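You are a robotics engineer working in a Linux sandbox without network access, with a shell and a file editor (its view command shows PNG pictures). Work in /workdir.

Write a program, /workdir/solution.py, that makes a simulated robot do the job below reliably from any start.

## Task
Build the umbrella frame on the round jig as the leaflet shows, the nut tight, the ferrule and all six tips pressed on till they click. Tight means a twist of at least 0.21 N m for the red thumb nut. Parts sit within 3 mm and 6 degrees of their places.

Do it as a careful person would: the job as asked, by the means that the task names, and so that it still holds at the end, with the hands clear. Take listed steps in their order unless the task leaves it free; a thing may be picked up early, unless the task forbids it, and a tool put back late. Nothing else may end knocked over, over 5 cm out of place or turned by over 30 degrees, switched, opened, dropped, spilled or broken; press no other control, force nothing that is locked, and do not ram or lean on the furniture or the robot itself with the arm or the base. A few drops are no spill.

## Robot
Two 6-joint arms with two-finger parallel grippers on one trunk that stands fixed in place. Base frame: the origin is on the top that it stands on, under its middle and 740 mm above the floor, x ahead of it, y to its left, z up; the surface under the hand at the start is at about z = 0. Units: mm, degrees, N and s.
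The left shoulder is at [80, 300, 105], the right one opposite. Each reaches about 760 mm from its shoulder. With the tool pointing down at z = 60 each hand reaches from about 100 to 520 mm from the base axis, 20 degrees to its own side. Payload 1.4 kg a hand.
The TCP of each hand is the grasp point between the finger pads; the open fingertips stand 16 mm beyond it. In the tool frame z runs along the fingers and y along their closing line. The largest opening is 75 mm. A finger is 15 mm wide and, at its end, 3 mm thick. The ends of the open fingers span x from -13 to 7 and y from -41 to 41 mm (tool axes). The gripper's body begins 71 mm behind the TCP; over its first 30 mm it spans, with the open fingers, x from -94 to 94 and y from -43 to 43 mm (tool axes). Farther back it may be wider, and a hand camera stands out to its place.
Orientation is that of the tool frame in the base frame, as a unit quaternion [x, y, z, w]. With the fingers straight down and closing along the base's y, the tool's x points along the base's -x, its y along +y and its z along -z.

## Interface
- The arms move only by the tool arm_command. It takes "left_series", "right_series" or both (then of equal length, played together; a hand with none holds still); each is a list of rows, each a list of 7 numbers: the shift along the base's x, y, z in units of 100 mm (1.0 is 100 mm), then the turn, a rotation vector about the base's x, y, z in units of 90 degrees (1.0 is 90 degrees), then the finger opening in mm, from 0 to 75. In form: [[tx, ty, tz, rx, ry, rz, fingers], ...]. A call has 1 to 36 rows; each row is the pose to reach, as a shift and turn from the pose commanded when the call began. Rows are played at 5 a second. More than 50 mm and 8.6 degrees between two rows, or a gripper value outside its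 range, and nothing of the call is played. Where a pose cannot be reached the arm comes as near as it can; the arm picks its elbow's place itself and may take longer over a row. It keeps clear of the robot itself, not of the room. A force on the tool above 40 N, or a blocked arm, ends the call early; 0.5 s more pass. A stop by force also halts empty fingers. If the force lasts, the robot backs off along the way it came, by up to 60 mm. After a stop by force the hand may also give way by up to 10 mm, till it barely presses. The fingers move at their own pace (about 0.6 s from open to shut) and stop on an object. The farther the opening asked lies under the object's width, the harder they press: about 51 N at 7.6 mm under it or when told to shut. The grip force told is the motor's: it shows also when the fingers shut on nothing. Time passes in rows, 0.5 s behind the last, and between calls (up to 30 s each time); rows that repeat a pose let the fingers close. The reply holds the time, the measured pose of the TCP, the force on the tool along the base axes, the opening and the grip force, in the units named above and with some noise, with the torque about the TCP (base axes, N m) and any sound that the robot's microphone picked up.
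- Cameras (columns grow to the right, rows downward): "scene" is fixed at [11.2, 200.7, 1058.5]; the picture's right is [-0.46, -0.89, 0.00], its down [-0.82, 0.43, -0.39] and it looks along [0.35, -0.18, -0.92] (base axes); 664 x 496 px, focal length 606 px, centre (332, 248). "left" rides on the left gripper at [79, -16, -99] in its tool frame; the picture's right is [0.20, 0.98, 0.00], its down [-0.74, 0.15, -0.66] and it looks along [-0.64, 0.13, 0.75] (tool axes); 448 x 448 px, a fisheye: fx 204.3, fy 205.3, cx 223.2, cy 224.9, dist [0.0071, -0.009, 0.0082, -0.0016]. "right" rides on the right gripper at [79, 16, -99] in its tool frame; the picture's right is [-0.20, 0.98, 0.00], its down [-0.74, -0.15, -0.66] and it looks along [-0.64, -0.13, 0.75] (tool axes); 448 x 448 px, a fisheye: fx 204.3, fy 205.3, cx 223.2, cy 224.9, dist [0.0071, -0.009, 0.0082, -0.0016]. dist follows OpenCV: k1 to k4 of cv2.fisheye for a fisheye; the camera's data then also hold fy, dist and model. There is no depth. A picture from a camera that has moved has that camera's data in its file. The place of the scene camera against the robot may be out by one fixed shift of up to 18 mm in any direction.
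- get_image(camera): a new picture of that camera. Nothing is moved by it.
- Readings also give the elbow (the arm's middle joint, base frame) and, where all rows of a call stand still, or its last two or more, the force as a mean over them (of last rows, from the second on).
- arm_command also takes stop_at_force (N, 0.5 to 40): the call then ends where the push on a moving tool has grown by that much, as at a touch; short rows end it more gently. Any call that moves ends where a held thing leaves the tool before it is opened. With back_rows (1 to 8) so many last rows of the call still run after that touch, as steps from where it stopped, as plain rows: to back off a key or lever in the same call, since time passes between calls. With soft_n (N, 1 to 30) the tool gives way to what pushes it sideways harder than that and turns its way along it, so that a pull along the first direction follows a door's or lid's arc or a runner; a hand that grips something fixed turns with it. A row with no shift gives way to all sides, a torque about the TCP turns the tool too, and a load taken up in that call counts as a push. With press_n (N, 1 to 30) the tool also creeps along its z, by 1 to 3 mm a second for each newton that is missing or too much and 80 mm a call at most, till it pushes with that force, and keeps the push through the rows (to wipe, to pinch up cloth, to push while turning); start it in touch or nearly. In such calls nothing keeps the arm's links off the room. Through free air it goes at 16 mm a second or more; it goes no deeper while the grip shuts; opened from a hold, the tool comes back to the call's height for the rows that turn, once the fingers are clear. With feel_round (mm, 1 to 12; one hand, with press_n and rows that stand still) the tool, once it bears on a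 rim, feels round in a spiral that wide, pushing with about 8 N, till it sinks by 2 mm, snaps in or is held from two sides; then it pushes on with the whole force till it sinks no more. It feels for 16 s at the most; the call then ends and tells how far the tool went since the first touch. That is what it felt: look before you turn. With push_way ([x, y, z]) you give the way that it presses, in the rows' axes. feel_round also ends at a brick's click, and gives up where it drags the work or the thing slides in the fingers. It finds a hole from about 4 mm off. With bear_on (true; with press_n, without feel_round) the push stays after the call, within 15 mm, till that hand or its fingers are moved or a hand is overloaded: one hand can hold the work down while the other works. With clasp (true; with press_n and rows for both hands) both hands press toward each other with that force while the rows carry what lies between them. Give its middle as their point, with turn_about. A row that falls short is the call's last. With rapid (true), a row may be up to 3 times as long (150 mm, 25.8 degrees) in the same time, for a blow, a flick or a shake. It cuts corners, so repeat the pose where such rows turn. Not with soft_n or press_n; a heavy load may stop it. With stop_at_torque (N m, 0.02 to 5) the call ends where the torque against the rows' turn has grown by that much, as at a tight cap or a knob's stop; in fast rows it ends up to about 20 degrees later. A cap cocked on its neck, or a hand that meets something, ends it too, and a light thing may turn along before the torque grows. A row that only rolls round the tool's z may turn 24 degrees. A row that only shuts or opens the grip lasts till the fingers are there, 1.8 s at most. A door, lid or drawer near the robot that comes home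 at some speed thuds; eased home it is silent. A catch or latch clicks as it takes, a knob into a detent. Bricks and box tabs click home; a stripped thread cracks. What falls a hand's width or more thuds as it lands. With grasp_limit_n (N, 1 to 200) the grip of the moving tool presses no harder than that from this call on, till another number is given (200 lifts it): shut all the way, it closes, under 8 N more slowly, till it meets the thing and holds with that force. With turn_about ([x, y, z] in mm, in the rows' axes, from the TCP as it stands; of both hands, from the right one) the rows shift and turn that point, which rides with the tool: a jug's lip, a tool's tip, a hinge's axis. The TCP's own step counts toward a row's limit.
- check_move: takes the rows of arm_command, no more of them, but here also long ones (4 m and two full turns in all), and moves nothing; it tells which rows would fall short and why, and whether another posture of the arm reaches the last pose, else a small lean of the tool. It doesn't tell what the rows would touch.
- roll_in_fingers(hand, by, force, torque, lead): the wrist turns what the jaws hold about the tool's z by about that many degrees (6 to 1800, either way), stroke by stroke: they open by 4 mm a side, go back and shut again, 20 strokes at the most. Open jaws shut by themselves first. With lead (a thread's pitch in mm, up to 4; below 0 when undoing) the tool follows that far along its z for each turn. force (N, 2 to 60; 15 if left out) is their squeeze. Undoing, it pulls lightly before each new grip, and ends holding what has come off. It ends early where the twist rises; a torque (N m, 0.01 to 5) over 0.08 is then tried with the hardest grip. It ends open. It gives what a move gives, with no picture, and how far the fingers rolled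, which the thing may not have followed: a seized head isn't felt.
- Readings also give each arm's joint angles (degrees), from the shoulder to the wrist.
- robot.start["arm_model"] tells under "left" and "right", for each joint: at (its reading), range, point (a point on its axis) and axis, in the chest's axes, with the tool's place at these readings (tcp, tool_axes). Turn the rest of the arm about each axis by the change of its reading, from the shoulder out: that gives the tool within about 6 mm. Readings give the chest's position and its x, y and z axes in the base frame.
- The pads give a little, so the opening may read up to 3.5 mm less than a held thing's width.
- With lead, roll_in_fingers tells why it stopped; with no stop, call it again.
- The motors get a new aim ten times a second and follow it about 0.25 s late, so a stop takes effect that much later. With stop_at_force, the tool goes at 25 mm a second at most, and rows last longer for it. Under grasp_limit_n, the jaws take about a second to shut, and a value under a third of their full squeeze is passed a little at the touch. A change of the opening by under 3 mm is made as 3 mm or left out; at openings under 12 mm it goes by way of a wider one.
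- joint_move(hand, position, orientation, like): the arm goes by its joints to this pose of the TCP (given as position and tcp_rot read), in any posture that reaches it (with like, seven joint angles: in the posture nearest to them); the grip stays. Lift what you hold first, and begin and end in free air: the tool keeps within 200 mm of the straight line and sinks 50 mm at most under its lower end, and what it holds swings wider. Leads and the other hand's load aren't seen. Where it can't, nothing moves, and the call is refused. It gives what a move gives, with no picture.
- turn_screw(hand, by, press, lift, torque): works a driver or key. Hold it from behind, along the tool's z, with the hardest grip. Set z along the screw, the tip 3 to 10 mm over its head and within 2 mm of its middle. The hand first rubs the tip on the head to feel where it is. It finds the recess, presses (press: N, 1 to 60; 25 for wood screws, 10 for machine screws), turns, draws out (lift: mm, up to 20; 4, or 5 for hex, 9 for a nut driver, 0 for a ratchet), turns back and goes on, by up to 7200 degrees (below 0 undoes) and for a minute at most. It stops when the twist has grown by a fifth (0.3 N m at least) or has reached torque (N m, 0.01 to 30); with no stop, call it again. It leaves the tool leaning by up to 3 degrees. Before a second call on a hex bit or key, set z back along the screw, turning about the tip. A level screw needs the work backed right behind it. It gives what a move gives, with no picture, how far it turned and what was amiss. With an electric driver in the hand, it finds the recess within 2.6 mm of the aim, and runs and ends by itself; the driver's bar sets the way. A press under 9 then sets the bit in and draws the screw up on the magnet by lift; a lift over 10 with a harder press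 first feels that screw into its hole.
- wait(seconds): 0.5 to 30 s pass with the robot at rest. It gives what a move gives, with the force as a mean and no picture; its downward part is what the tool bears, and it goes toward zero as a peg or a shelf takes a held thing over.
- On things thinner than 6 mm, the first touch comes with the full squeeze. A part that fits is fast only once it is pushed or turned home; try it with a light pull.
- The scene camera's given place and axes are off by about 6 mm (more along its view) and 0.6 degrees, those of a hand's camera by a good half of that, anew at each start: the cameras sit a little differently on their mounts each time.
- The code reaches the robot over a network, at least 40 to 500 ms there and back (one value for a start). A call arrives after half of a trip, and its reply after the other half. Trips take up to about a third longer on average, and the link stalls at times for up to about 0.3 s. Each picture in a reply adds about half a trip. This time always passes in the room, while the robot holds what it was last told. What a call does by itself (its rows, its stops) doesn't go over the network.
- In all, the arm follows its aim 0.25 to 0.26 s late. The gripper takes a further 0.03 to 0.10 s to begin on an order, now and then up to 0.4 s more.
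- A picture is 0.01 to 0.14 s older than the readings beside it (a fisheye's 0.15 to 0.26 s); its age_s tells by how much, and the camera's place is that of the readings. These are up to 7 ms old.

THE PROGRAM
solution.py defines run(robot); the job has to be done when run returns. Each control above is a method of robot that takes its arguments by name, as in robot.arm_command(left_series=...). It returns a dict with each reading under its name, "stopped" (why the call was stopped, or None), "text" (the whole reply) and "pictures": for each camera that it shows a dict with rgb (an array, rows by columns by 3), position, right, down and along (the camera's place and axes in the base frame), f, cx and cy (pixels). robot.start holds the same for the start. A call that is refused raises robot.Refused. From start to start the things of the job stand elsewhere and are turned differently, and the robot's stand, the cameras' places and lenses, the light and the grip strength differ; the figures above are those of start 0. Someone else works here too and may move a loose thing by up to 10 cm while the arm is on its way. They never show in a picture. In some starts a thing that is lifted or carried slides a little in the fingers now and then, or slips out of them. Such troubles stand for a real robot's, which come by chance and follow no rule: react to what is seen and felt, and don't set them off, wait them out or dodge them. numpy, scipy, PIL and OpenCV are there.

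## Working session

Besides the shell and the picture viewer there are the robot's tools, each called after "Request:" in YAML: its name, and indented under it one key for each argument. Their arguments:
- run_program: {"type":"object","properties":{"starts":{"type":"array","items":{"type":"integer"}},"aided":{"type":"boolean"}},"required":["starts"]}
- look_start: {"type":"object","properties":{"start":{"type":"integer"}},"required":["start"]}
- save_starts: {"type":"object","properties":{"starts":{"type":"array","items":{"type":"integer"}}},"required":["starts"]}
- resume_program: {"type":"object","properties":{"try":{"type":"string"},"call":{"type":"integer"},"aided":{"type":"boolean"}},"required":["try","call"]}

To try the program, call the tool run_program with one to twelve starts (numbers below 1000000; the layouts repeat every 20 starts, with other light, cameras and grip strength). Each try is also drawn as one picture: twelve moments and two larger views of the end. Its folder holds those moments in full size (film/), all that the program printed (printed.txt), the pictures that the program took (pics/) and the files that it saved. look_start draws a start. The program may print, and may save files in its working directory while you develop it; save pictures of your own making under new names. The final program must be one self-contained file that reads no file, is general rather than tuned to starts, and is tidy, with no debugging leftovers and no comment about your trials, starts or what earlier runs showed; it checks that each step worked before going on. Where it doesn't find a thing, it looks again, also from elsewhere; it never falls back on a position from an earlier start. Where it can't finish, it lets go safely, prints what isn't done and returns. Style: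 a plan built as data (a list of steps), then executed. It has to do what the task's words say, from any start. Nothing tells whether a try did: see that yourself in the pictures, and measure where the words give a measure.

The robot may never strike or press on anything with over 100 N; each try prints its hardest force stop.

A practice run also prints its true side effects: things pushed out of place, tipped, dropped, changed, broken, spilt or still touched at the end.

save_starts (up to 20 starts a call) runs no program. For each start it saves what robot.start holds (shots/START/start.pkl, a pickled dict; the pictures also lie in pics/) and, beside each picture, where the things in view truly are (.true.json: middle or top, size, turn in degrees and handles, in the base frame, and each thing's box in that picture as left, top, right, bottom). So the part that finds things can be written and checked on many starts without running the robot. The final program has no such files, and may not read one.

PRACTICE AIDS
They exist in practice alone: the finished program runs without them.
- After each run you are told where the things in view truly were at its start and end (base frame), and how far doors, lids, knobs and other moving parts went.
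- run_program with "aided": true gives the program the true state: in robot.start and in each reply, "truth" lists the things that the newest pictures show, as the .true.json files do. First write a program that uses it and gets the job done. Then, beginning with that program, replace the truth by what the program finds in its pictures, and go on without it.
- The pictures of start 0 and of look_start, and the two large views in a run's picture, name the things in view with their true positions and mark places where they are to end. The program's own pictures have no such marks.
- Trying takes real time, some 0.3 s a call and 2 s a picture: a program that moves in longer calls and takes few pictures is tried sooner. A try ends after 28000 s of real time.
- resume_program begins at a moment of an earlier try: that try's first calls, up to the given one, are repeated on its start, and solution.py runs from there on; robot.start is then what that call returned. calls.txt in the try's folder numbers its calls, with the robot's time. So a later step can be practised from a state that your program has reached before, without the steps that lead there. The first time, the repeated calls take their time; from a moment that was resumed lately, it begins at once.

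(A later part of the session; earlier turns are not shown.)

```bash
cd /workdir; ls; cat build.sh; cat p1_geo.py
```

```text
build.sh
c1.pkl
c1.py
c2.py
dev.py
ex.py
kin.py
montage.py
old
p1_geo.py
p2_fit.py
p3_models.py
p4_arm.py
p5_see.py
pics
runs
shots
show.py
sim.py
solution.py
start0
t2.py
v
#!/bin/bash
# usage: [ALARM=s] build.sh file... ; concatenates into solution.py, dropping local imports; adds a watchdog unless ALARM=0
cat "$@" | ALARM=${ALARM:-900} python3 -c "
import sys,re,os
out=[];skip=False
for l in sys.stdin:
    if l.startswith(\"if __name__\"): skip=True; continue
    if skip and (l.startswith(' ') or not l.strip()): continue
    skip=False
    if re.match(r'from (kin|ex|p\d\w*) import',l): continue
    out.append(l)
a=int(os.environ['ALARM'])
if a: out.append('''

import signal as _signal
def _late(*a): raise SystemExit('watchdog')
_signal.signal(_signal.SIGALRM,_late); _signal.alarm(%d)
'''%a)
open('/workdir/solution.py','w').write(''.join(out))"
import copy
import functools
import itertools

import cv2
import numpy as np
from scipy.optimize import least_squares
from scipy.spatial import ConvexHull
from scipy.spatial.transform import Rotation

X, Y, Z = np.eye(3)


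class Setback(Exception):
    """Something did not go as planned; the step may be tried again."""


# ---------------------------------------------------------------- poses (mm, degrees, 4 x 4 matrices)

def length(v):
    return np.linalg.norm(v, axis=-1)


def unit(v):
    v = np.asarray(v, float)
    return v / np.maximum(length(v), 1e-12)[..., None]


def wrap(angle, period=360.0):
    return (angle + period / 2) % period - period / 2


def heading(v):
    return np.degrees(np.arctan2(v[..., 1], v[..., 0]))


def angle_between(a, b):
    return np.degrees(np.arccos(np.clip((unit(a) * unit(b)).sum(-1), -1, 1)))


def pose(position=(0, 0, 0), rotation=np.eye(3)):
    position = np.asarray(position, float)
    T = np.zeros(max(position.shape[:-1], rotation.shape[:-2]) + (4, 4))
    T[..., :3, :3], T[..., :3, 3], T[..., 3, 3] = rotation, position, 1
    return T


def shift(x=0.0, y=0.0, z=0.0):
    return pose(np.stack(np.broadcast_arrays(x, y, z), -1))


def spin(axis, degrees):
    """Turns about X, Y or Z."""
    k, a = int(axis.argmax()), np.radians(degrees)
    i, j = (k + 1) % 3, (k + 2) % 3
    T = np.zeros(np.shape(a) + (4, 4))
    T[..., k, k] = T[..., 3, 3] = 1
    T[..., i, i] = T[..., j, j] = np.cos(a)
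    T[..., j, i], T[..., i, j] = np.sin(a), -np.sin(a)
    return T


def nudge(x):
    """The motion by three shifts and a rotation vector."""
    return pose(x[:3], cv2.Rodrigues(np.radians(np.asarray(x[3:], float)))[0])


def turn_vector(T):
    return Rotation.from_matrix(T[..., :3, :3]).as_rotvec(degrees=True)


def motion(T):
    """The six numbers that `nudge` makes T from."""
    return np.concatenate([T[..., :3, 3], turn_vector(T)], -1)


def inverse(T):
    R = np.swapaxes(T[..., :3, :3], -1, -2)
    return pose(-(R @ T[..., :3, 3:])[..., 0], R)


def place(T, points):
    points = np.asarray(points, float)
    origin = T[:3, 3] if T.ndim == 2 else T[..., None, :3, 3]
    return points @ np.swapaxes(T[..., :3, :3], -1, -2) + origin


def blend(a, b, shares):
    """Poses on the straight way from a to b."""
    step = motion(inverse(a) @ b)
    return np.array([a @ nudge(step * share) for share in shares])


def combine(*factors):
    """All products of one pose from each list."""
    return functools.reduce(lambda a, b: (a.reshape(-1, 1, 4, 4) @ b.reshape(-1, 4, 4)).reshape(-1, 4, 4), factors)


class Frame:
    """A pose, in the base frame or in a parent frame."""

    def __init__(self, pose, parent=None):
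        self.pose, self.parent = pose, parent

    def chain(self):
        return [self] + (self.parent.chain() if self.parent else [])

    def world(self, changes=()):
        T = self.pose @ changes[self] if self in changes else self.pose
        return self.parent.world(changes) @ T if self.parent else T

    def hang(self, parent):
        """Gives the frame another parent without moving it."""
        T = self.world()
        self.pose, self.parent = inverse(parent.world()) @ T if parent else T, parent


# ---------------------------------------------------------------- pictures

def camera_pose(data):
    u, _, v = np.linalg.svd(np.array([data["right"], data["down"], data["along"]], float).T)
    return pose(data["position"], u @ v)


class Picture(Frame):
    """A picture with its lens; `hand` is the hand that carried the camera, as it stood then."""

    def __init__(self, data, pose, hand=None):
        super().__init__(pose, hand)
        self.rgb = np.asarray(data["rgb"])
        self.focal = np.array([data["f"], data.get("fy", data["f"])], float)
        self.centre = np.array([data["cx"], data["cy"]], float)
        self.dist = data.get("dist")

    def copy(self, pose, parent):
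        twin = copy.copy(self)
        twin.pose, twin.parent = pose, parent
        return twin

    def _bend(self, angle):
        a, k = angle * angle, self.dist
        return 1 + a * (k[0] + a * (k[1] + a * (k[2] + a * k[3])))

    def pixels(self, points):
        """Pixels of points in the camera's frame."""
        if self.dist is None:
            return points[..., :2] / np.maximum(points[..., 2:], 1e-3) * self.focal + self.centre
        r = np.hypot(points[..., 0], points[..., 1]) + 1e-9
        angle = np.minimum(np.arctan2(r, points[..., 2]), 1.5)
        return points[..., :2] * (angle * self._bend(angle) / r)[..., None] * self.focal + self.centre

    def project(self, points):
        return self.pixels(place(inverse(self.world()), points))

    def inside(self, pixels, border=3.0):
        rows, columns = self.rgb.shape[:2]
        if self.dist is not None:
            return length(pixels - [columns / 2, rows / 2]) < columns / 2 - 2 - border
        return (abs(pixels - [columns / 2, rows / 2]) < [columns / 2 - border, rows / 2 - border]).all(-1)

    def read(self, pixels, how=cv2.INTER_LINEAR):
        pixels = np.asarray(pixels, np.float32)
        return cv2.remap(self.rgb.astype(np.float32), pixels[..., 0], pixels[..., 1], how,
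                         borderMode=cv2.BORDER_REPLICATE)


# ---------------------------------------------------------------- shapes

def polygon(sides, across, z):
    """Corners of a regular polygon, `across` wide over its flats, with a flat facing along x."""
    a = (np.arange(sides) + 0.5) * 2 * np.pi / sides
    r = across / 2 / np.cos(np.pi / sides)
    return np.c_[r * np.cos(a), r * np.sin(a), np.full(sides, float(z))]


def corners(xs, ys, zs):
    return np.array(list(itertools.product(xs, ys, zs)), float)


def rectangle(x0, x1, half_width, z):
    return np.array([(x0, -half_width, z), (x1, -half_width, z), (x1, half_width, z), (x0, half_width, z)], float)


class Shape:
    """A rigid body: samples of its sharp edges, the round sides that make its outline,
    and the convex solids that hide and obstruct other things."""

    def __init__(self):
        self.edges = np.zeros((0, 4, 3))
        self.sides = []
        self.solids = []
        self.points = np.zeros((0, 3))

    def _add(self, point, tangent, normal_a, normal_b):
        rows = np.stack(np.broadcast_arrays(point, tangent, normal_a, normal_b), 1)
        self.edges = np.concatenate([self.edges, rows])
        return self

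    def line(self, a, b, normal_a, normal_b, count):
        """A straight edge between two faces."""
        a, b = np.asarray(a, float), np.asarray(b, float)
        along = ((np.arange(count) + 1) / (count + 1))[:, None]
        return self._add(a + (b - a) * along, unit(b - a), unit(normal_a), unit(normal_b))

    def outline(self, points, up, counts, closed=True):
        """The edges of a flat face; the corners run anticlockwise about `up`, round a hole clockwise."""
        ends = list(zip(points, np.roll(points, -1, 0)))[:None if closed else -1]
        for (a, b), count in zip(ends, np.resize(counts, len(ends))):
            self.line(a, b, up, np.cross(b - a, up), count)
        return self

    def solid(self, points):
        points = np.asarray(points, float)
        planes = ConvexHull(points).equations
        planes = planes[np.unique(planes.round(4), axis=0, return_index=True)[1]]
        middle = (points.max(0) + points.min(0)) / 2
        self.solids.append((planes, middle, length(points - middle).max()))
        self.points = np.concatenate([self.points, points])
        return self

    def rod(self, a, b, radius):
        across = np.linalg.svd(np.subtract([b], a))[2][1:]
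        ring = polygon(8, 2 * radius, 0)[:, :2] @ across
        return self.solid(np.r_[ring + a, ring + b])

    def prism(self, base, height, counts, upright=2, ends=(-1, 1)):
        top = base + height * Z
        if 1 in ends:
            self.outline(top, Z, counts)
        if -1 in ends:
            self.outline(np.roll(base[::-1], 1, 0), -Z, np.resize(counts, len(base))[::-1])
        for before, here, after in zip(np.roll(base, 1, 0), base, np.roll(base, -1, 0)):
            self.line(here, here + height * Z, np.cross(here - before, Z), np.cross(after - here, Z), upright)
        return self.solid(np.r_[base, top])

    def lathe(self, profile, spacing=3.0):
        """A round body. The (radius, z) corners run outward along the bottom, up and in again."""
        profile = np.asarray(profile, float)
        run = unit(np.roll(profile, -1, 0) - profile)
        normals = np.c_[run[:, 1], -run[:, 0]]
        for i, ((r0, z0), (r1, z1)) in enumerate(zip(profile, np.roll(profile, -1, 0))):
            before, after = normals[i - 1], normals[i]
            if r0 > 0 and run[i - 1] @ after > 0:
                count = 4 * max(3, int(1.57 * r0 / spacing + 0.37))
                out = polygon(count, 2 * np.cos(np.pi / count), 0)
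                self._add(r0 * out + z0 * Z, np.cross(Z, out), before[0] * out + before[1] * Z,
                          after[0] * out + after[1] * Z)
            if z1 > z0:
                self.sides.append((np.eye(4), r0, z0, r1, z1, max(1, int((z1 - z0) / spacing + 0.37))))
                sides = 12 if r0 < 10 else 20 if r0 < 40 else 48
                across = 2 * np.cos(np.pi / sides)
                self.solid(np.r_[polygon(sides, r0 * across, z0), polygon(sides, r1 * across, z1)])
        return self

    def tube(self, radius, z0, z1, bore=0.0, spacing=3.0):
        return self.lathe([(bore, z0), (radius, z0), (radius, z1), (bore, z1)], spacing)

    def join(self, other, T=np.eye(4)):
        R = T[:3, :3]
        edges = other.edges @ R.T
        edges[:, 0] += T[:3, 3]
        self.edges = np.concatenate([self.edges, edges])
        self.points = np.concatenate([self.points, place(T, other.points)])
        self.sides += [(T @ frame, *rest) for frame, *rest in other.sides]
        for planes, middle, radius in other.solids:
            normals = planes[:, :3] @ R.T
            self.solids.append((np.c_[normals, planes[:, 3] - normals @ T[:3, 3]], place(T, middle), radius))
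        return self

    def bounds(self):
        return self.points.min(0), self.points.max(0)

    def samples(self, eye):
        """Edge points, their tangents, their outward normals (zero off the outline) and whether
        they show to an eye that is given in the shape's frame."""
        point, tangent, a, b = self.edges.transpose(1, 0, 2)
        view = unit(eye - point)
        fa, fb = (a * view).sum(1), (b * view).sum(1)
        on_outline = np.minimum(fa, fb) < 0.02
        shows = (np.maximum(fa, fb) > 0.1) & (on_outline | ((a * b).sum(1) < 0.6))
        out = [(point, tangent, (a + b) * on_outline[:, None], shows)]
        for frame, r0, z0, r1, z1, count in self.sides:
            e = (eye - frame[:3, 3]) @ frame[:3, :3]
            slope = (r1 - r0) / (z1 - z0)
            cosine = (r0 + slope * (e[2] - z0)) / (np.hypot(e[0], e[1]) + 1e-9)
            s = np.tile((np.arange(count) + 0.5) / count, 2)[:, None]
            a = np.arctan2(e[1], e[0]) + np.repeat([-1, 1], count) * np.arccos(min(max(cosine, -1), 1))
            radial = np.stack([np.cos(a), np.sin(a), 0 * a], 1) @ frame[:3, :3].T
            points = frame[:3, 3] + radial * (r0 + (r1 - r0) * s) + (z0 + (z1 - z0) * s) * frame[:3, 2]
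            out.append((points, radial * slope + frame[:3, 2], radial, np.full(2 * count, abs(cosine) < 0.9)))
        return [np.concatenate(column) for column in zip(*out)]

    def hides(self, eye, points, grow=-0.25):
        """Which points lie behind one of the solids, all in the shape's frame."""
        hidden = np.zeros(len(points), bool)
        reach = length(points - eye)
        rays = (points - eye) / reach[:, None]
        for planes, middle, radius in self.solids:
            along = rays @ (middle - eye)
            near = np.flatnonzero((((middle - eye) ** 2).sum() - along ** 2 < (radius + 2 * abs(grow)) ** 2)
                                  & (along - radius < reach) & ~hidden)
            if len(near):
                start = planes[:, :3] @ eye + planes[:, 3] - grow
                rate = rays[near] @ planes[:, :3].T
                crossing = -start / np.where(abs(rate) < 1e-9, 1e-9, rate)
                enter = np.where(rate < 0, crossing, 0).max(1)
                leave = np.where(rate >= 0, crossing, np.inf).min(1)
                hidden[near] = enter < np.minimum(leave, reach[near] - 0.3)
        return hidden

    def distance(self, points, radii, limit):
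        """How far balls in the shape's frame are from its solids, up to `limit`."""
        gaps = np.full(len(points), float(limit))
        low, high = self.bounds
        index = np.flatnonzero(np.maximum(low - points, points - high).max(1) < radii + limit)
        points, radii = points[index], radii[index]
        for planes, middle, radius in self.solids if len(index) else ():
            near = ((points - middle) ** 2).sum(1) < (radii + radius + limit) ** 2
            gap = (points[near] @ planes[:, :3].T + planes[:, 3]).max(1) - radii[near]
            gaps[index[near]] = np.minimum(gaps[index[near]], gap)
        return gaps


class Body(Frame):
    """A shape at a pose."""

    def __init__(self, shape, pose, parent=None):
        super().__init__(pose, parent)
        self.shape = shape

    def hides(self, eye, points, grow=1.0):
        back = inverse(self.world())
        return self.shape.hides(place(back, eye), place(back, points), grow)
```

```bash
cd /workdir; cat p2_fit.py p3_models.py
```

```text
from p1_geo import *


# ---------------------------------------------------------------- fitting shapes to pictures

class Sight:
    """The edges of one body in one picture; `blockers` are the bodies that may hide it."""

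    STEP = 0.5

    def __init__(self, picture, body, blockers=(), weight=1.0):
        self.picture, self.body, self.weight = picture, body, weight
        self.blockers = [b for b in blockers if b is not body]
        self.frames = set(picture.chain()) ^ set(body.chain())

    def locate(self, changes):
        return inverse(self.picture.world(changes)) @ self.body.world(changes)

    def select(self, changes):
        """Picks the edge samples that should show, with their pixels and the directions across them."""
        T, picture, shape = self.locate(changes), self.picture, self.body.shape
        eye = inverse(T)[:3, 3]
        points, tangents, outward, shows = shape.samples(eye)
        index = np.flatnonzero(shows & picture.inside(picture.pixels(place(T, points))))
        index = index[~shape.hides(eye, points[index])]
        for blocker in self.blockers:
            to_blocker = inverse(blocker.world(changes)) @ self.body.world(changes)
            index = index[~blocker.shape.hides(place(to_blocker, eye), place(to_blocker, points[index]), 0.6)]
        self.index, self.points = index, points[index]
        self.pixels = picture.pixels(place(T, self.points))
        run = picture.pixels(place(T, self.points + 0.1 * tangents[index])) - self.pixels
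        away = picture.pixels(place(T, self.points + 0.1 * outward[index])) - self.pixels
        self.normals = unit(run[:, ::-1] * [1, -1])
        self.normals[(away * self.normals).sum(1) < 0] *= -1
        self.on_outline = outward[index].any(1)
        return len(index)

    def search(self, changes, reach):
        """Finds the three likeliest edges across each sample, within `reach` pixels."""
        if not self.select(changes):
            self.found = self.strength = np.zeros((0, 3))
            return
        steps = np.arange(-reach - 1.5, reach + 1.6, self.STEP)
        line = self.pixels[:, None] + steps[:, None] * self.normals[:, None]
        beside = self.normals[:, None, ::-1] * [1, -1]
        strips = self.picture.read(np.concatenate([line - beside, line, line + beside]), cv2.INTER_CUBIC)
        profile = strips.reshape(3, *line.shape[:2], 3).mean(0)
        slope = (profile[:, 4:] + profile[:, 3:-1] - profile[:, 1:-3] - profile[:, :-4]) / 3
        level = profile[:, 2:-2].mean(2)
        slope = np.sqrt((slope ** 2).sum(2) + 3 * ((slope - slope.mean(2, keepdims=True)) ** 2).sum(2))
        before, here, after = slope[:, :-2], slope[:, 1:-1], slope[:, 2:]
        strength = np.where((here >= before) & (here > after), here / (level[:, 1:-1] + 40), 0)
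        offset = steps[3:-3] + self.STEP * 0.5 * (before - after) / np.minimum(before - 2 * here + after, -1e-6)
        best = np.argsort(-strength, 1)[:, :3]
        self.found = np.take_along_axis(offset, best, 1)
        strength = np.take_along_axis(strength, best, 1)
        self.strength = np.clip((strength - 0.035) / 0.1, 0, 1) * np.sqrt(strength / (strength[:, :1] + 1e-9))

    def offsets(self, changes):
        moved = self.picture.pixels(place(self.locate(changes), self.points)) - self.pixels
        return (moved * self.normals).sum(1)

    def misses(self, offsets, scale):
        """Distance of each sample from its likeliest edge, and the trust in that edge."""
        miss = offsets[:, None] - self.found
        trust = self.strength / (1 + (miss / scale) ** 2) ** 2
        best = trust.argmax(1)[:, None]
        self.miss = np.take_along_axis(miss, best, 1)[:, 0]
        self.trust = np.take_along_axis(trust, best, 1)[:, 0]
        return self.miss, self.trust * self.weight

    @property
    def match(self):
        """The share of the expected edges that were found in place; the outline counts most."""
        weights = np.where(self.on_outline, 1.0, 0.3)
        return float(weights[self.trust > 0.12].sum() / max(weights.sum(), 8))


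def fit(sights, free, reaches=(6, 3, 2), noise=1.0):
    """Moves the frames in `free`, each known within six spreads or a covariance, till the sights'
    edges lie on those of the pictures. Returns the frames' new covariances."""
    frames = list(free)
    blocks = [slice(6 * i, 6 * i + 6) for i in range(len(frames))]
    prior = np.zeros((6 * len(frames),) * 2)
    for frame, block in zip(frames, blocks):
        spread = np.asarray(free[frame], float)
        prior[block, block] = np.linalg.inv(spread) if spread.ndim == 2 else np.diag(np.maximum(spread, 1e-3) ** -2)
    x = np.zeros(len(prior))
    changes = {frame: np.eye(4) for frame in frames}
    for reach in reaches:
        slopes, x0 = [], x
        for sight in sights:
            sight.search(changes, reach)
            slopes.append(np.zeros((len(sight.points), len(x))))
            for frame, block in zip(frames, blocks):
                for k in range(6) if frame in sight.frames else ():
                    changed = {**changes, frame: nudge(x[block] + 0.01 * np.eye(6)[k])}
                    slopes[-1][:, block.start + k] = sight.offsets(changed) / 0.01
        for scale in np.geomspace(reach * 0.7, max(reach * 0.25, 0.7), 5):
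            hessian, gradient = prior, prior @ x
            for sight, slope in zip(sights, slopes):
                miss, trust = sight.misses(slope @ (x - x0), scale)
                weighted = slope.T * trust / max(noise, scale) ** 2
                hessian, gradient = hessian + weighted @ slope, gradient + weighted @ miss
            x = x - np.linalg.solve(hessian, gradient)
        changes = {frame: nudge(x[block]) for frame, block in zip(frames, blocks)}
    for sight in sights:
        sight.misses(sight.offsets(changes), 0.8)
    for frame in frames:
        frame.pose = frame.pose @ changes[frame]
    covariance = np.linalg.inv(hessian)
    return {frame: covariance[block, block] for frame, block in zip(frames, blocks)}
from p2_fit import *


# ---------------------------------------------------------------- the things of the job

def jig_shape():
    post = Shape().lathe([(0, 9.3), (4.85, 9.3), (4.85, 99.5), (0, 99.5)], spacing=6)
    post.edges = post.edges[:0]
    face = np.array([(-13, 99.5), (13, 99.5), (13, 112.6), (10.9, 112.6), (7.7, 105), (-7.7, 105), (-10.9, 112.6),
                     (-13, 112.6)])
    for s in (1, -1):
        post.outline(np.c_[np.full(8, 4.9 * s), face * [s, 1]], s * X, [5, 2, 0, 2, 5, 2, 0, 2])
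        post.line((-4.9, 13 * s, 112.6), (4.9, 13 * s, 112.6), Z, s * Y, 3)
        post.line((-4.9, 13 * s, 99.5), (4.9, 13 * s, 99.5), -Z, s * Y, 3)
        post.solid([(x, y * s, z) for x in (-4.9, 4.9) for y, z in [(13, 105), *face[2:5]]])
    post.solid(corners((-4.9, 4.9), (-13, 13), (99.5, 105)))
    jig = Shape().tube(117.8, 0, 9.3, spacing=4.5).tube(23.6, 9.3, 13.2, spacing=4)
    jig.prism(polygon(6, 34.1, 13.2), 27, 6, 6, ends=(1,)).outline(polygon(6, 12, 40.2)[::-1], Z, 2)
    for k in range(6):
        jig.join(post, spin(Z, 60 * k) @ shift(100))
    return jig


# ---------------------------------------------------------------- the hand, in the tool frame

FINGER_THICKNESS = np.array([(16, 2.6), (15, 2.8), (8, 4.15), (0, 5.5), (-8, 7.2), (-20, 10.8), (-35, 17.5),
                             (-50, 23.8), (-71, 24)])
FINGER_BACK = np.array([(16, -6, 0), (14, -7, 0.1), (7, -13.6, 0.2), (0, -19.5, 0.2), (-8, -27, 0.8),
                        (-18, -35.8, 1.4), (-30, -46.5, 2.1), (-55, -88, 3), (-71, -92, 3)])


def finger_edges(opening, s):
    """A finger's outer front, back and inner front edges."""
    return (np.array([(6, s * (opening / 2 + y), z) for z, y in FINGER_THICKNESS]),
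            np.array([(x, s * (opening / 2 + y), z) for z, x, y in FINGER_BACK]),
            np.array([(6, s * opening / 2, z) for z, _ in FINGER_THICKNESS]))


@functools.lru_cache(None)
def hand_shape(opening):
    hand = Shape().solid(corners((-94, 7), (-50, 50), (-85, -69)))
    for s, part in itertools.product((1, -1), (slice(0, 4), slice(3, 6), slice(5, 7), slice(6, 9))):
        hand.solid(np.concatenate([edge[part] for edge in finger_edges(opening, s)]))
    return hand


def finger_outlines(opening):
    outlines = Shape()
    for s in (1, -1):
        front, back, inner = finger_edges(opening, s)
        for a, b in zip(front[1:7], front[2:8]):
            outlines.line(a, b, X, s * Y, 5)
        for a, b in zip(back[1:6], back[2:7]):
            outlines.line(a, b, -s * Y, -X, 4)
        outlines.line(inner[0], front[0], X, Z, 2)
    return outlines


@functools.lru_cache(None)
def hand_balls(side, opening):
    """Balls (x, y, z, radius) that fill the hand."""
    balls = [(-44, 0, z, 33) for z in (-105, -135, -165)]
    balls += [(x, y, -78, 14) for x in np.linspace(-86, -1, 5) for y in np.linspace(-42, 42, 5)]
    balls += [(79, 16 * side, -104, 23), (50, 11 * side, -116, 13), (25, 6 * side, -122, 13), (0, 0, -128, 13)]
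    for z, count in (14.6, 4), (10.5, 4), (5.5, 4), (0, 4), (-7, 4), (-15, 4), (-24, 4), (-35, 4), (-48, 4), (-62, 5):
        r = np.interp(-z, -FINGER_THICKNESS[:, 0], FINGER_THICKNESS[:, 1]) / 2
        back = np.interp(-z, -FINGER_BACK[:, 0], FINGER_BACK[:, 1])
        balls += [(x, s * (opening / 2 + r), z, r) for x in np.linspace(back + r, 6 - r, count) for s in (1, -1)]
    return np.array(balls, float)
```

```bash
cd /workdir; cat p4_arm.py
```

```text
from p3_models import *


# ---------------------------------------------------------------- the arms' geometry

JOINT_RANGES = np.array([[-148, 173], [-88, 118], [20, 175], [-88, 88], [2, 178], [-118, 118]], float)
UPPER_ARM, FOREARM = 264.0, np.hypot(245, 60)
TOOL_IN_WRIST = shift(-44, 0, -166.3) @ spin(Y, 180)


def links(side, q):
    """The frames of the six joints and of the tool; side is 1 for the right arm, -1 for the left."""
    q = np.moveaxis(q, -1, 0)
    steps = [shift(60, -300 * side, 105) @ spin(Z, side * q[0]), shift(20) @ spin(Y, q[1]),
             shift(z=UPPER_ARM) @ spin(Y, q[2] - 90), shift(245, 0, 60) @ spin(Y, q[3] - 90),
             shift(z=-74) @ spin(X, side * (90 - q[4])), spin(Z, -side * q[5]), TOOL_IN_WRIST]
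    return list(itertools.accumulate(steps, np.matmul))


def forward(side, q):
    return links(side, q)[-1]


def backward(side, T):
    """Joint angles for tool poses; NaN out of reach."""
    wrist = T @ inverse(TOOL_IN_WRIST)
    d = wrist[..., :3, 3] - [60, -300 * side, 105]
    azimuth = heading(d)
    M = spin(Z, -azimuth) @ wrist
    lean = np.degrees(np.arcsin(np.clip(-M[..., 1, 2], -1, 1)))
    pitch = np.arctan2(M[..., 0, 2], M[..., 2, 2])
    roll = heading((spin(X, -lean) @ spin(Y, -np.degrees(pitch)) @ M)[..., 0])
    out, up = length(d[..., :2]) - 20 + 74 * np.sin(pitch), d[..., 2] + 74 * np.cos(pitch)
    span = np.hypot(out, up)
    with np.errstate(invalid="ignore"):
        upper = np.arctan2(out, up) - np.arccos((UPPER_ARM ** 2 + span ** 2 - FOREARM ** 2) / (2 * UPPER_ARM * span))
    fore = np.arctan2(60, 245) - np.arctan2(up - UPPER_ARM * np.cos(upper), out - UPPER_ARM * np.sin(upper))
    return np.stack([side * azimuth, np.degrees(upper), wrap(np.degrees(fore - upper) + 90),
                     wrap(np.degrees(pitch - fore) + 90), 90 - side * lean, -side * roll], -1)


def slack(q):
    """Degrees to the nearest joint's end."""
    return np.nan_to_num(np.minimum(q - JOINT_RANGES[:, 0], JOINT_RANGES[:, 1] - q).min(-1), nan=-99)


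def error_terms(side, q):
    """What the true joint angles differ from their readings by: offsets, sag and play under the hand's weight."""
    frames = links(side, q)
    weight = frames[-1] @ [-40, 0, -95, 1]
    lever = np.stack([(np.cross((weight - frame[..., 3])[..., :3], -Z) * (frame[..., :3, :3] @ axis)).sum(-1)
                      for frame, axis in zip(frames, (Z, Y, Y, Y, -side * X, -side * Z))], -1)[..., None]
    one = np.broadcast_to(np.eye(6), q.shape + (6,))
    return np.concatenate([one, (one * lever / 200)[..., 1:5], (one * np.tanh(lever / 5))[..., 3:]], -1)


ERROR_GUESS = np.array([0, 0, 0, 0, 0, 0, 0.2, 0.3, 0.4, 0.4, 0.2, 0.2, 0.2])
ERROR_SPREAD = np.array([1, 1, 1.5, 2.5, 2.5, 2.5, 0.3, 0.3, 0.4, 0.4, 0.15, 0.15, 0.15])


def pose_spread(mm, degrees):
    return np.repeat([mm, degrees], 3).astype(float)


# ---------------------------------------------------------------- one arm

class Arm:
    """One arm. Poses and joint angles are the true ones, as far as the calibration tells them."""

    def __init__(self, cell, name):
        self.cell, self.name, self.side = cell, name, 1 if name == "right" else -1
        self.errors = ERROR_GUESS.copy()
        self.mount = inverse(self.read_pose()) @ camera_pose(cell.readings["pictures"][name])
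        self.opening, self.load = 75.0, None
        self.hand = None
        self.restart()
        self.sense()

    def reading(self, key):
        return self.cell.readings[f"{self.name}_{key}"]

    def read_pose(self):
        return pose(self.reading("position"), Rotation.from_quat(self.reading("tcp_rot")).as_matrix())

    def read_joints(self):
        q = backward(self.side, self.read_pose())
        return q if slack(q) > 0 else np.delete(self.reading("joint angles"), 2)

    def joints(self):
        q = self.read_joints()
        return q + error_terms(self.side, q) @ self.errors

    @property
    def width(self):
        return float(np.clip(self.reading("grip_width"), 0, 75))

    @property
    def shoulder(self):
        return np.array([60, -300 * self.side, 105.0])

    def restart(self):
        """Takes the pose that the arm has as the one that it aims at."""
        self.commanded, self.goal, self.bias = self.read_pose(), self.joints(), np.zeros(6)

    def sense(self):
        """Renews the hand's frame from the readings."""
        self.hand = Body(hand_shape(round(self.width)), forward(self.side, self.joints()))
        if self.load:
            self.load.parent = self.hand

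    def aim(self):
        return forward(self.side, self.goal)

    def play(self, path, **options):
        """Plays joint rows. Returns why the arm did not go all the way, or None."""
        for first in range(0, len(path), 36):
            q = path[first:first + 36]
            poses = forward(self.side, q - error_terms(self.side, q) @ self.errors + self.bias)
            rows = np.c_[(poses - self.commanded)[:, :3, 3] / 100, turn_vector(poses @ inverse(self.commanded)) / 90,
                         np.full(len(q), self.opening)]
            reply = self.cell.call("arm_command", **{f"{self.name}_series": rows.tolist()}, **options)
            self.commanded, self.goal = poses[-1], q[-1]
            self.sense()
            short = next((str(v) for k, v in reply.items() if k.startswith(self.name) and "out of reach" in k), None)
            if reply["stopped"] or short or "press_n" in options:
                self.restart()
            if reply["stopped"] or short:
                return reply["stopped"] or short
        return None

    def rows_through(self, stations, mm=35.0, degrees=7.5):
        """Rows along straight lines in joint space from the present goal, each row short enough."""
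        rows, q = [], self.goal
        for station in stations:
            fine = q + (station - q) * np.linspace(0, 1, 41)[:, None]
            T = forward(self.side, fine)
            steps = motion(inverse(T[:-1]) @ T[1:])
            cost = np.r_[0, np.cumsum(np.maximum.reduce([length(steps[:, :3]) / mm, length(steps[:, 3:]) / degrees,
                                                         abs(np.diff(fine, axis=0)).max(1) / 10]) + 1e-9)]
            shares = np.interp(np.linspace(0, cost[-1], int(cost[-1]) + 2)[1:], cost, np.linspace(0, 1, 41))
            rows.append(q + (station - q) * shares[:, None])
            q = station
        return np.concatenate(rows)

    def rows_along(self, poses, mm=15.0, degrees=7.5):
        """Rows along straight lines of the tool from the present goal."""
        rows, T = [], self.aim()
        for target in poses:
            step = motion(inverse(T) @ target)
            count = int(max(length(step[:3]) / mm, length(step[3:]) / degrees)) + 1
            rows.append(backward(self.side, blend(T, target, np.arange(1, count + 1) / count)))
            T = target
        rows = np.concatenate(rows)
        if slack(rows).min() < -3:
            raise Setback(f"the {self.name} arm cannot reach along its way")
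        return rows

    def move(self, rows):
        """A move through free air."""
        trouble = self.play(np.r_[rows, rows[-1:]])
        if trouble:
            raise Setback(f"the {self.name} arm was stopped: {trouble}")

    def glide(self, *poses, mm=15.0):
        self.move(self.rows_along(poses, mm))

    def travel(self, q):
        """Goes to these joint angles by a clear way."""
        self.bias = np.zeros(6)
        self.move(self.rows_through(self.cell.route(self, q)))

    def grip(self, opening, **options):
        self.opening = float(np.clip(opening, 0, 75))
        self.play(np.repeat([self.goal], 3, 0), **options)

    def picture(self):
        data = self.cell.call("get_image", camera=self.name)["pictures"][self.name]
        self.sense()
        return Picture(data, self.mount, self.hand)

    def balls(self, frames, opening, load):
        """Centres and radii of balls that fill the hand, what it holds and the arm."""
        hand = hand_balls(self.side, round(opening))
        hand = hand if load is None else np.r_[hand, load]
        parts = [(frames[6], hand), (frames[4], np.array([(0, 0, 0, 36), (40, 0, 0, 36), (0, 0, 74, 40.0)])),
                 (frames[2], np.array([(x, 0, 50, 42.0) for x in range(0, 240, 45)])),
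                 (frames[1], np.array([(0, 0, z, 46.0) for z in range(60, 300, 50)]))]
        return (np.concatenate([place(T, balls[:, :3]) for T, balls in parts], 1),
                np.concatenate([balls[:, 3] for _, balls in parts]), len(hand))


# ---------------------------------------------------------------- the robot among its things

class Cell:
    """The robot and what is known of the things around it."""

    ROOMY = 20.0

    def __init__(self, robot):
        self.robot, self.readings = robot, robot.start
        self.sounds = []
        self.left, self.right = self.arms = Arm(self, "left"), Arm(self, "right")
        stand = Shape().tube(56, 0, 60).tube(50, 60, 115).rod((0, 0, 110), (-250, 0, 700), 30)
        for arm in self.arms:
            stand.join(Shape().solid(corners((-40, 40), (-102, 102), (0, 6))).tube(50, 0, 140), pose(arm.shoulder * [1, 1, 0]))
        self.stand = Body(stand, np.eye(4))
        self.bodies = [self.stand]

    def call(self, control, **arguments):
        try:
            reply = getattr(self.robot, control)(**arguments)
        except self.robot.Refused as refusal:
            raise Setback(f"{control} was refused: {refusal}") from refusal
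        if "left_position" in reply:
            self.readings = reply
        self.sounds += [str(value) for key, value in reply.items() if "sound" in key]
        return reply

    def other(self, arm):
        return self.left if arm is self.right else self.right

    def clearance(self, arm, q, opening, load=None, ignore=(), table=0.0):
        """For each row of joint angles, the least gap between the arm and anything else.
        `load` are balls in the tool frame; the table's top is taken to lie at the height `table`."""
        frames = links(arm.side, q)
        centres, radii, in_hand = arm.balls(frames, opening, load)
        gaps = centres[..., 2] - radii - table
        points, sizes = centres.reshape(-1, 3), np.tile(radii, len(q))
        low, high = points.min(0) - 70, points.max(0) + 70
        for body in self.bodies:
            if body.parent is None and body not in ignore:
                box = place(body.pose, corners(*zip(*body.shape.bounds)))
                if (box.max(0) > low).all() and (box.min(0) < high).all():
                    near = np.flatnonzero(points[:, 2] - sizes < box[:, 2].max() + self.ROOMY)
                    gap = body.shape.distance(place(inverse(body.pose), points[near]), sizes[near], self.ROOMY)
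                    if body is self.stand:
                        gap[near % len(radii) >= len(radii) - 5] = self.ROOMY
                    gaps.flat[near] = np.minimum(gaps.flat[near], gap)
        big = np.flatnonzero(radii > 11.9)
        other = self.other(arm)
        others, other_radii, _ = other.balls(links(other.side, other.goal[None]), other.opening, None)
        others, other_radii = others[0, other_radii > 20], other_radii[other_radii > 20]
        to_other = length(centres[:, big, None] - others) - radii[big, None] - other_radii - 60
        hand = big[big < in_hand]
        to_self = length(centres[:, hand, None] - centres[:, None, -11:-1]) - radii[hand, None] - radii[-11:-1]
        to_self[:, :3, 3:6] = self.ROOMY
        return np.minimum.reduce([gaps.min(1), to_other.min((1, 2)), to_self.min((1, 2))]).clip(max=self.ROOMY)

    def route(self, arm, goal):
        """Joint stations of a clear way to the goal."""
        start = arm.goal
        load = place_balls(arm.load.pose, arm.load.kind.balls) if arm.load else None
        ends = self.clearance(arm, np.array([start, goal]), arm.opening, load)
        lifts = [np.array([0, -a, -b, c, 0, 0.0]) for a, b, c in
                 [(0, 0, 0), (10, 0, 0), (20, 0, 0), (35, 0, 0), (10, 20, 0), (25, -15, 0), (50, -10, 0)]]
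        ways = [[start + a, goal + b, goal] for a in lifts for b in lifts]
        ways.sort(key=lambda way: length(np.diff([start, *way], axis=0)).sum())
        random = np.random.default_rng(0)
        for _ in range(150):
            a, b, c = random.choice(lifts[:5], 3)
            via = start + (goal - start) * random.uniform(size=6) + 1.5 * c + random.normal(size=6) * 15
            ways.append([start + a, via, goal + b, goal])
        best = (-np.inf, None)
        for way in ways:
            way = [q for before, q in zip([start, *way], way) if abs(q - before).max() > 1e-6] or [goal]
            if slack(np.array(way)).min() < min(2, slack(goal)):
                continue
            q = arm.rows_through(way, 12, 4)
            gone = np.cumsum(length(np.diff(forward(arm.side, np.r_[[start], q])[:, :3, 3], axis=0)))
            need = np.minimum(np.minimum(ends[0] + 0.15 * gone, ends[1] + 0.15 * (gone[-1] - gone)) - 1.5, 17)
            spare = (self.clearance(arm, q, arm.opening, load) - need).min()
            if spare >= 0:
                return way
            best = max(best, (spare, way), key=lambda entry: entry[0])
        if best[0] < -6:
            raise Setback(f"no clear way for the {arm.name} arm")
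        return best[1]


def place_balls(T, balls):
    return np.c_[place(T, balls[:, :3]), balls[:, 3]]
```

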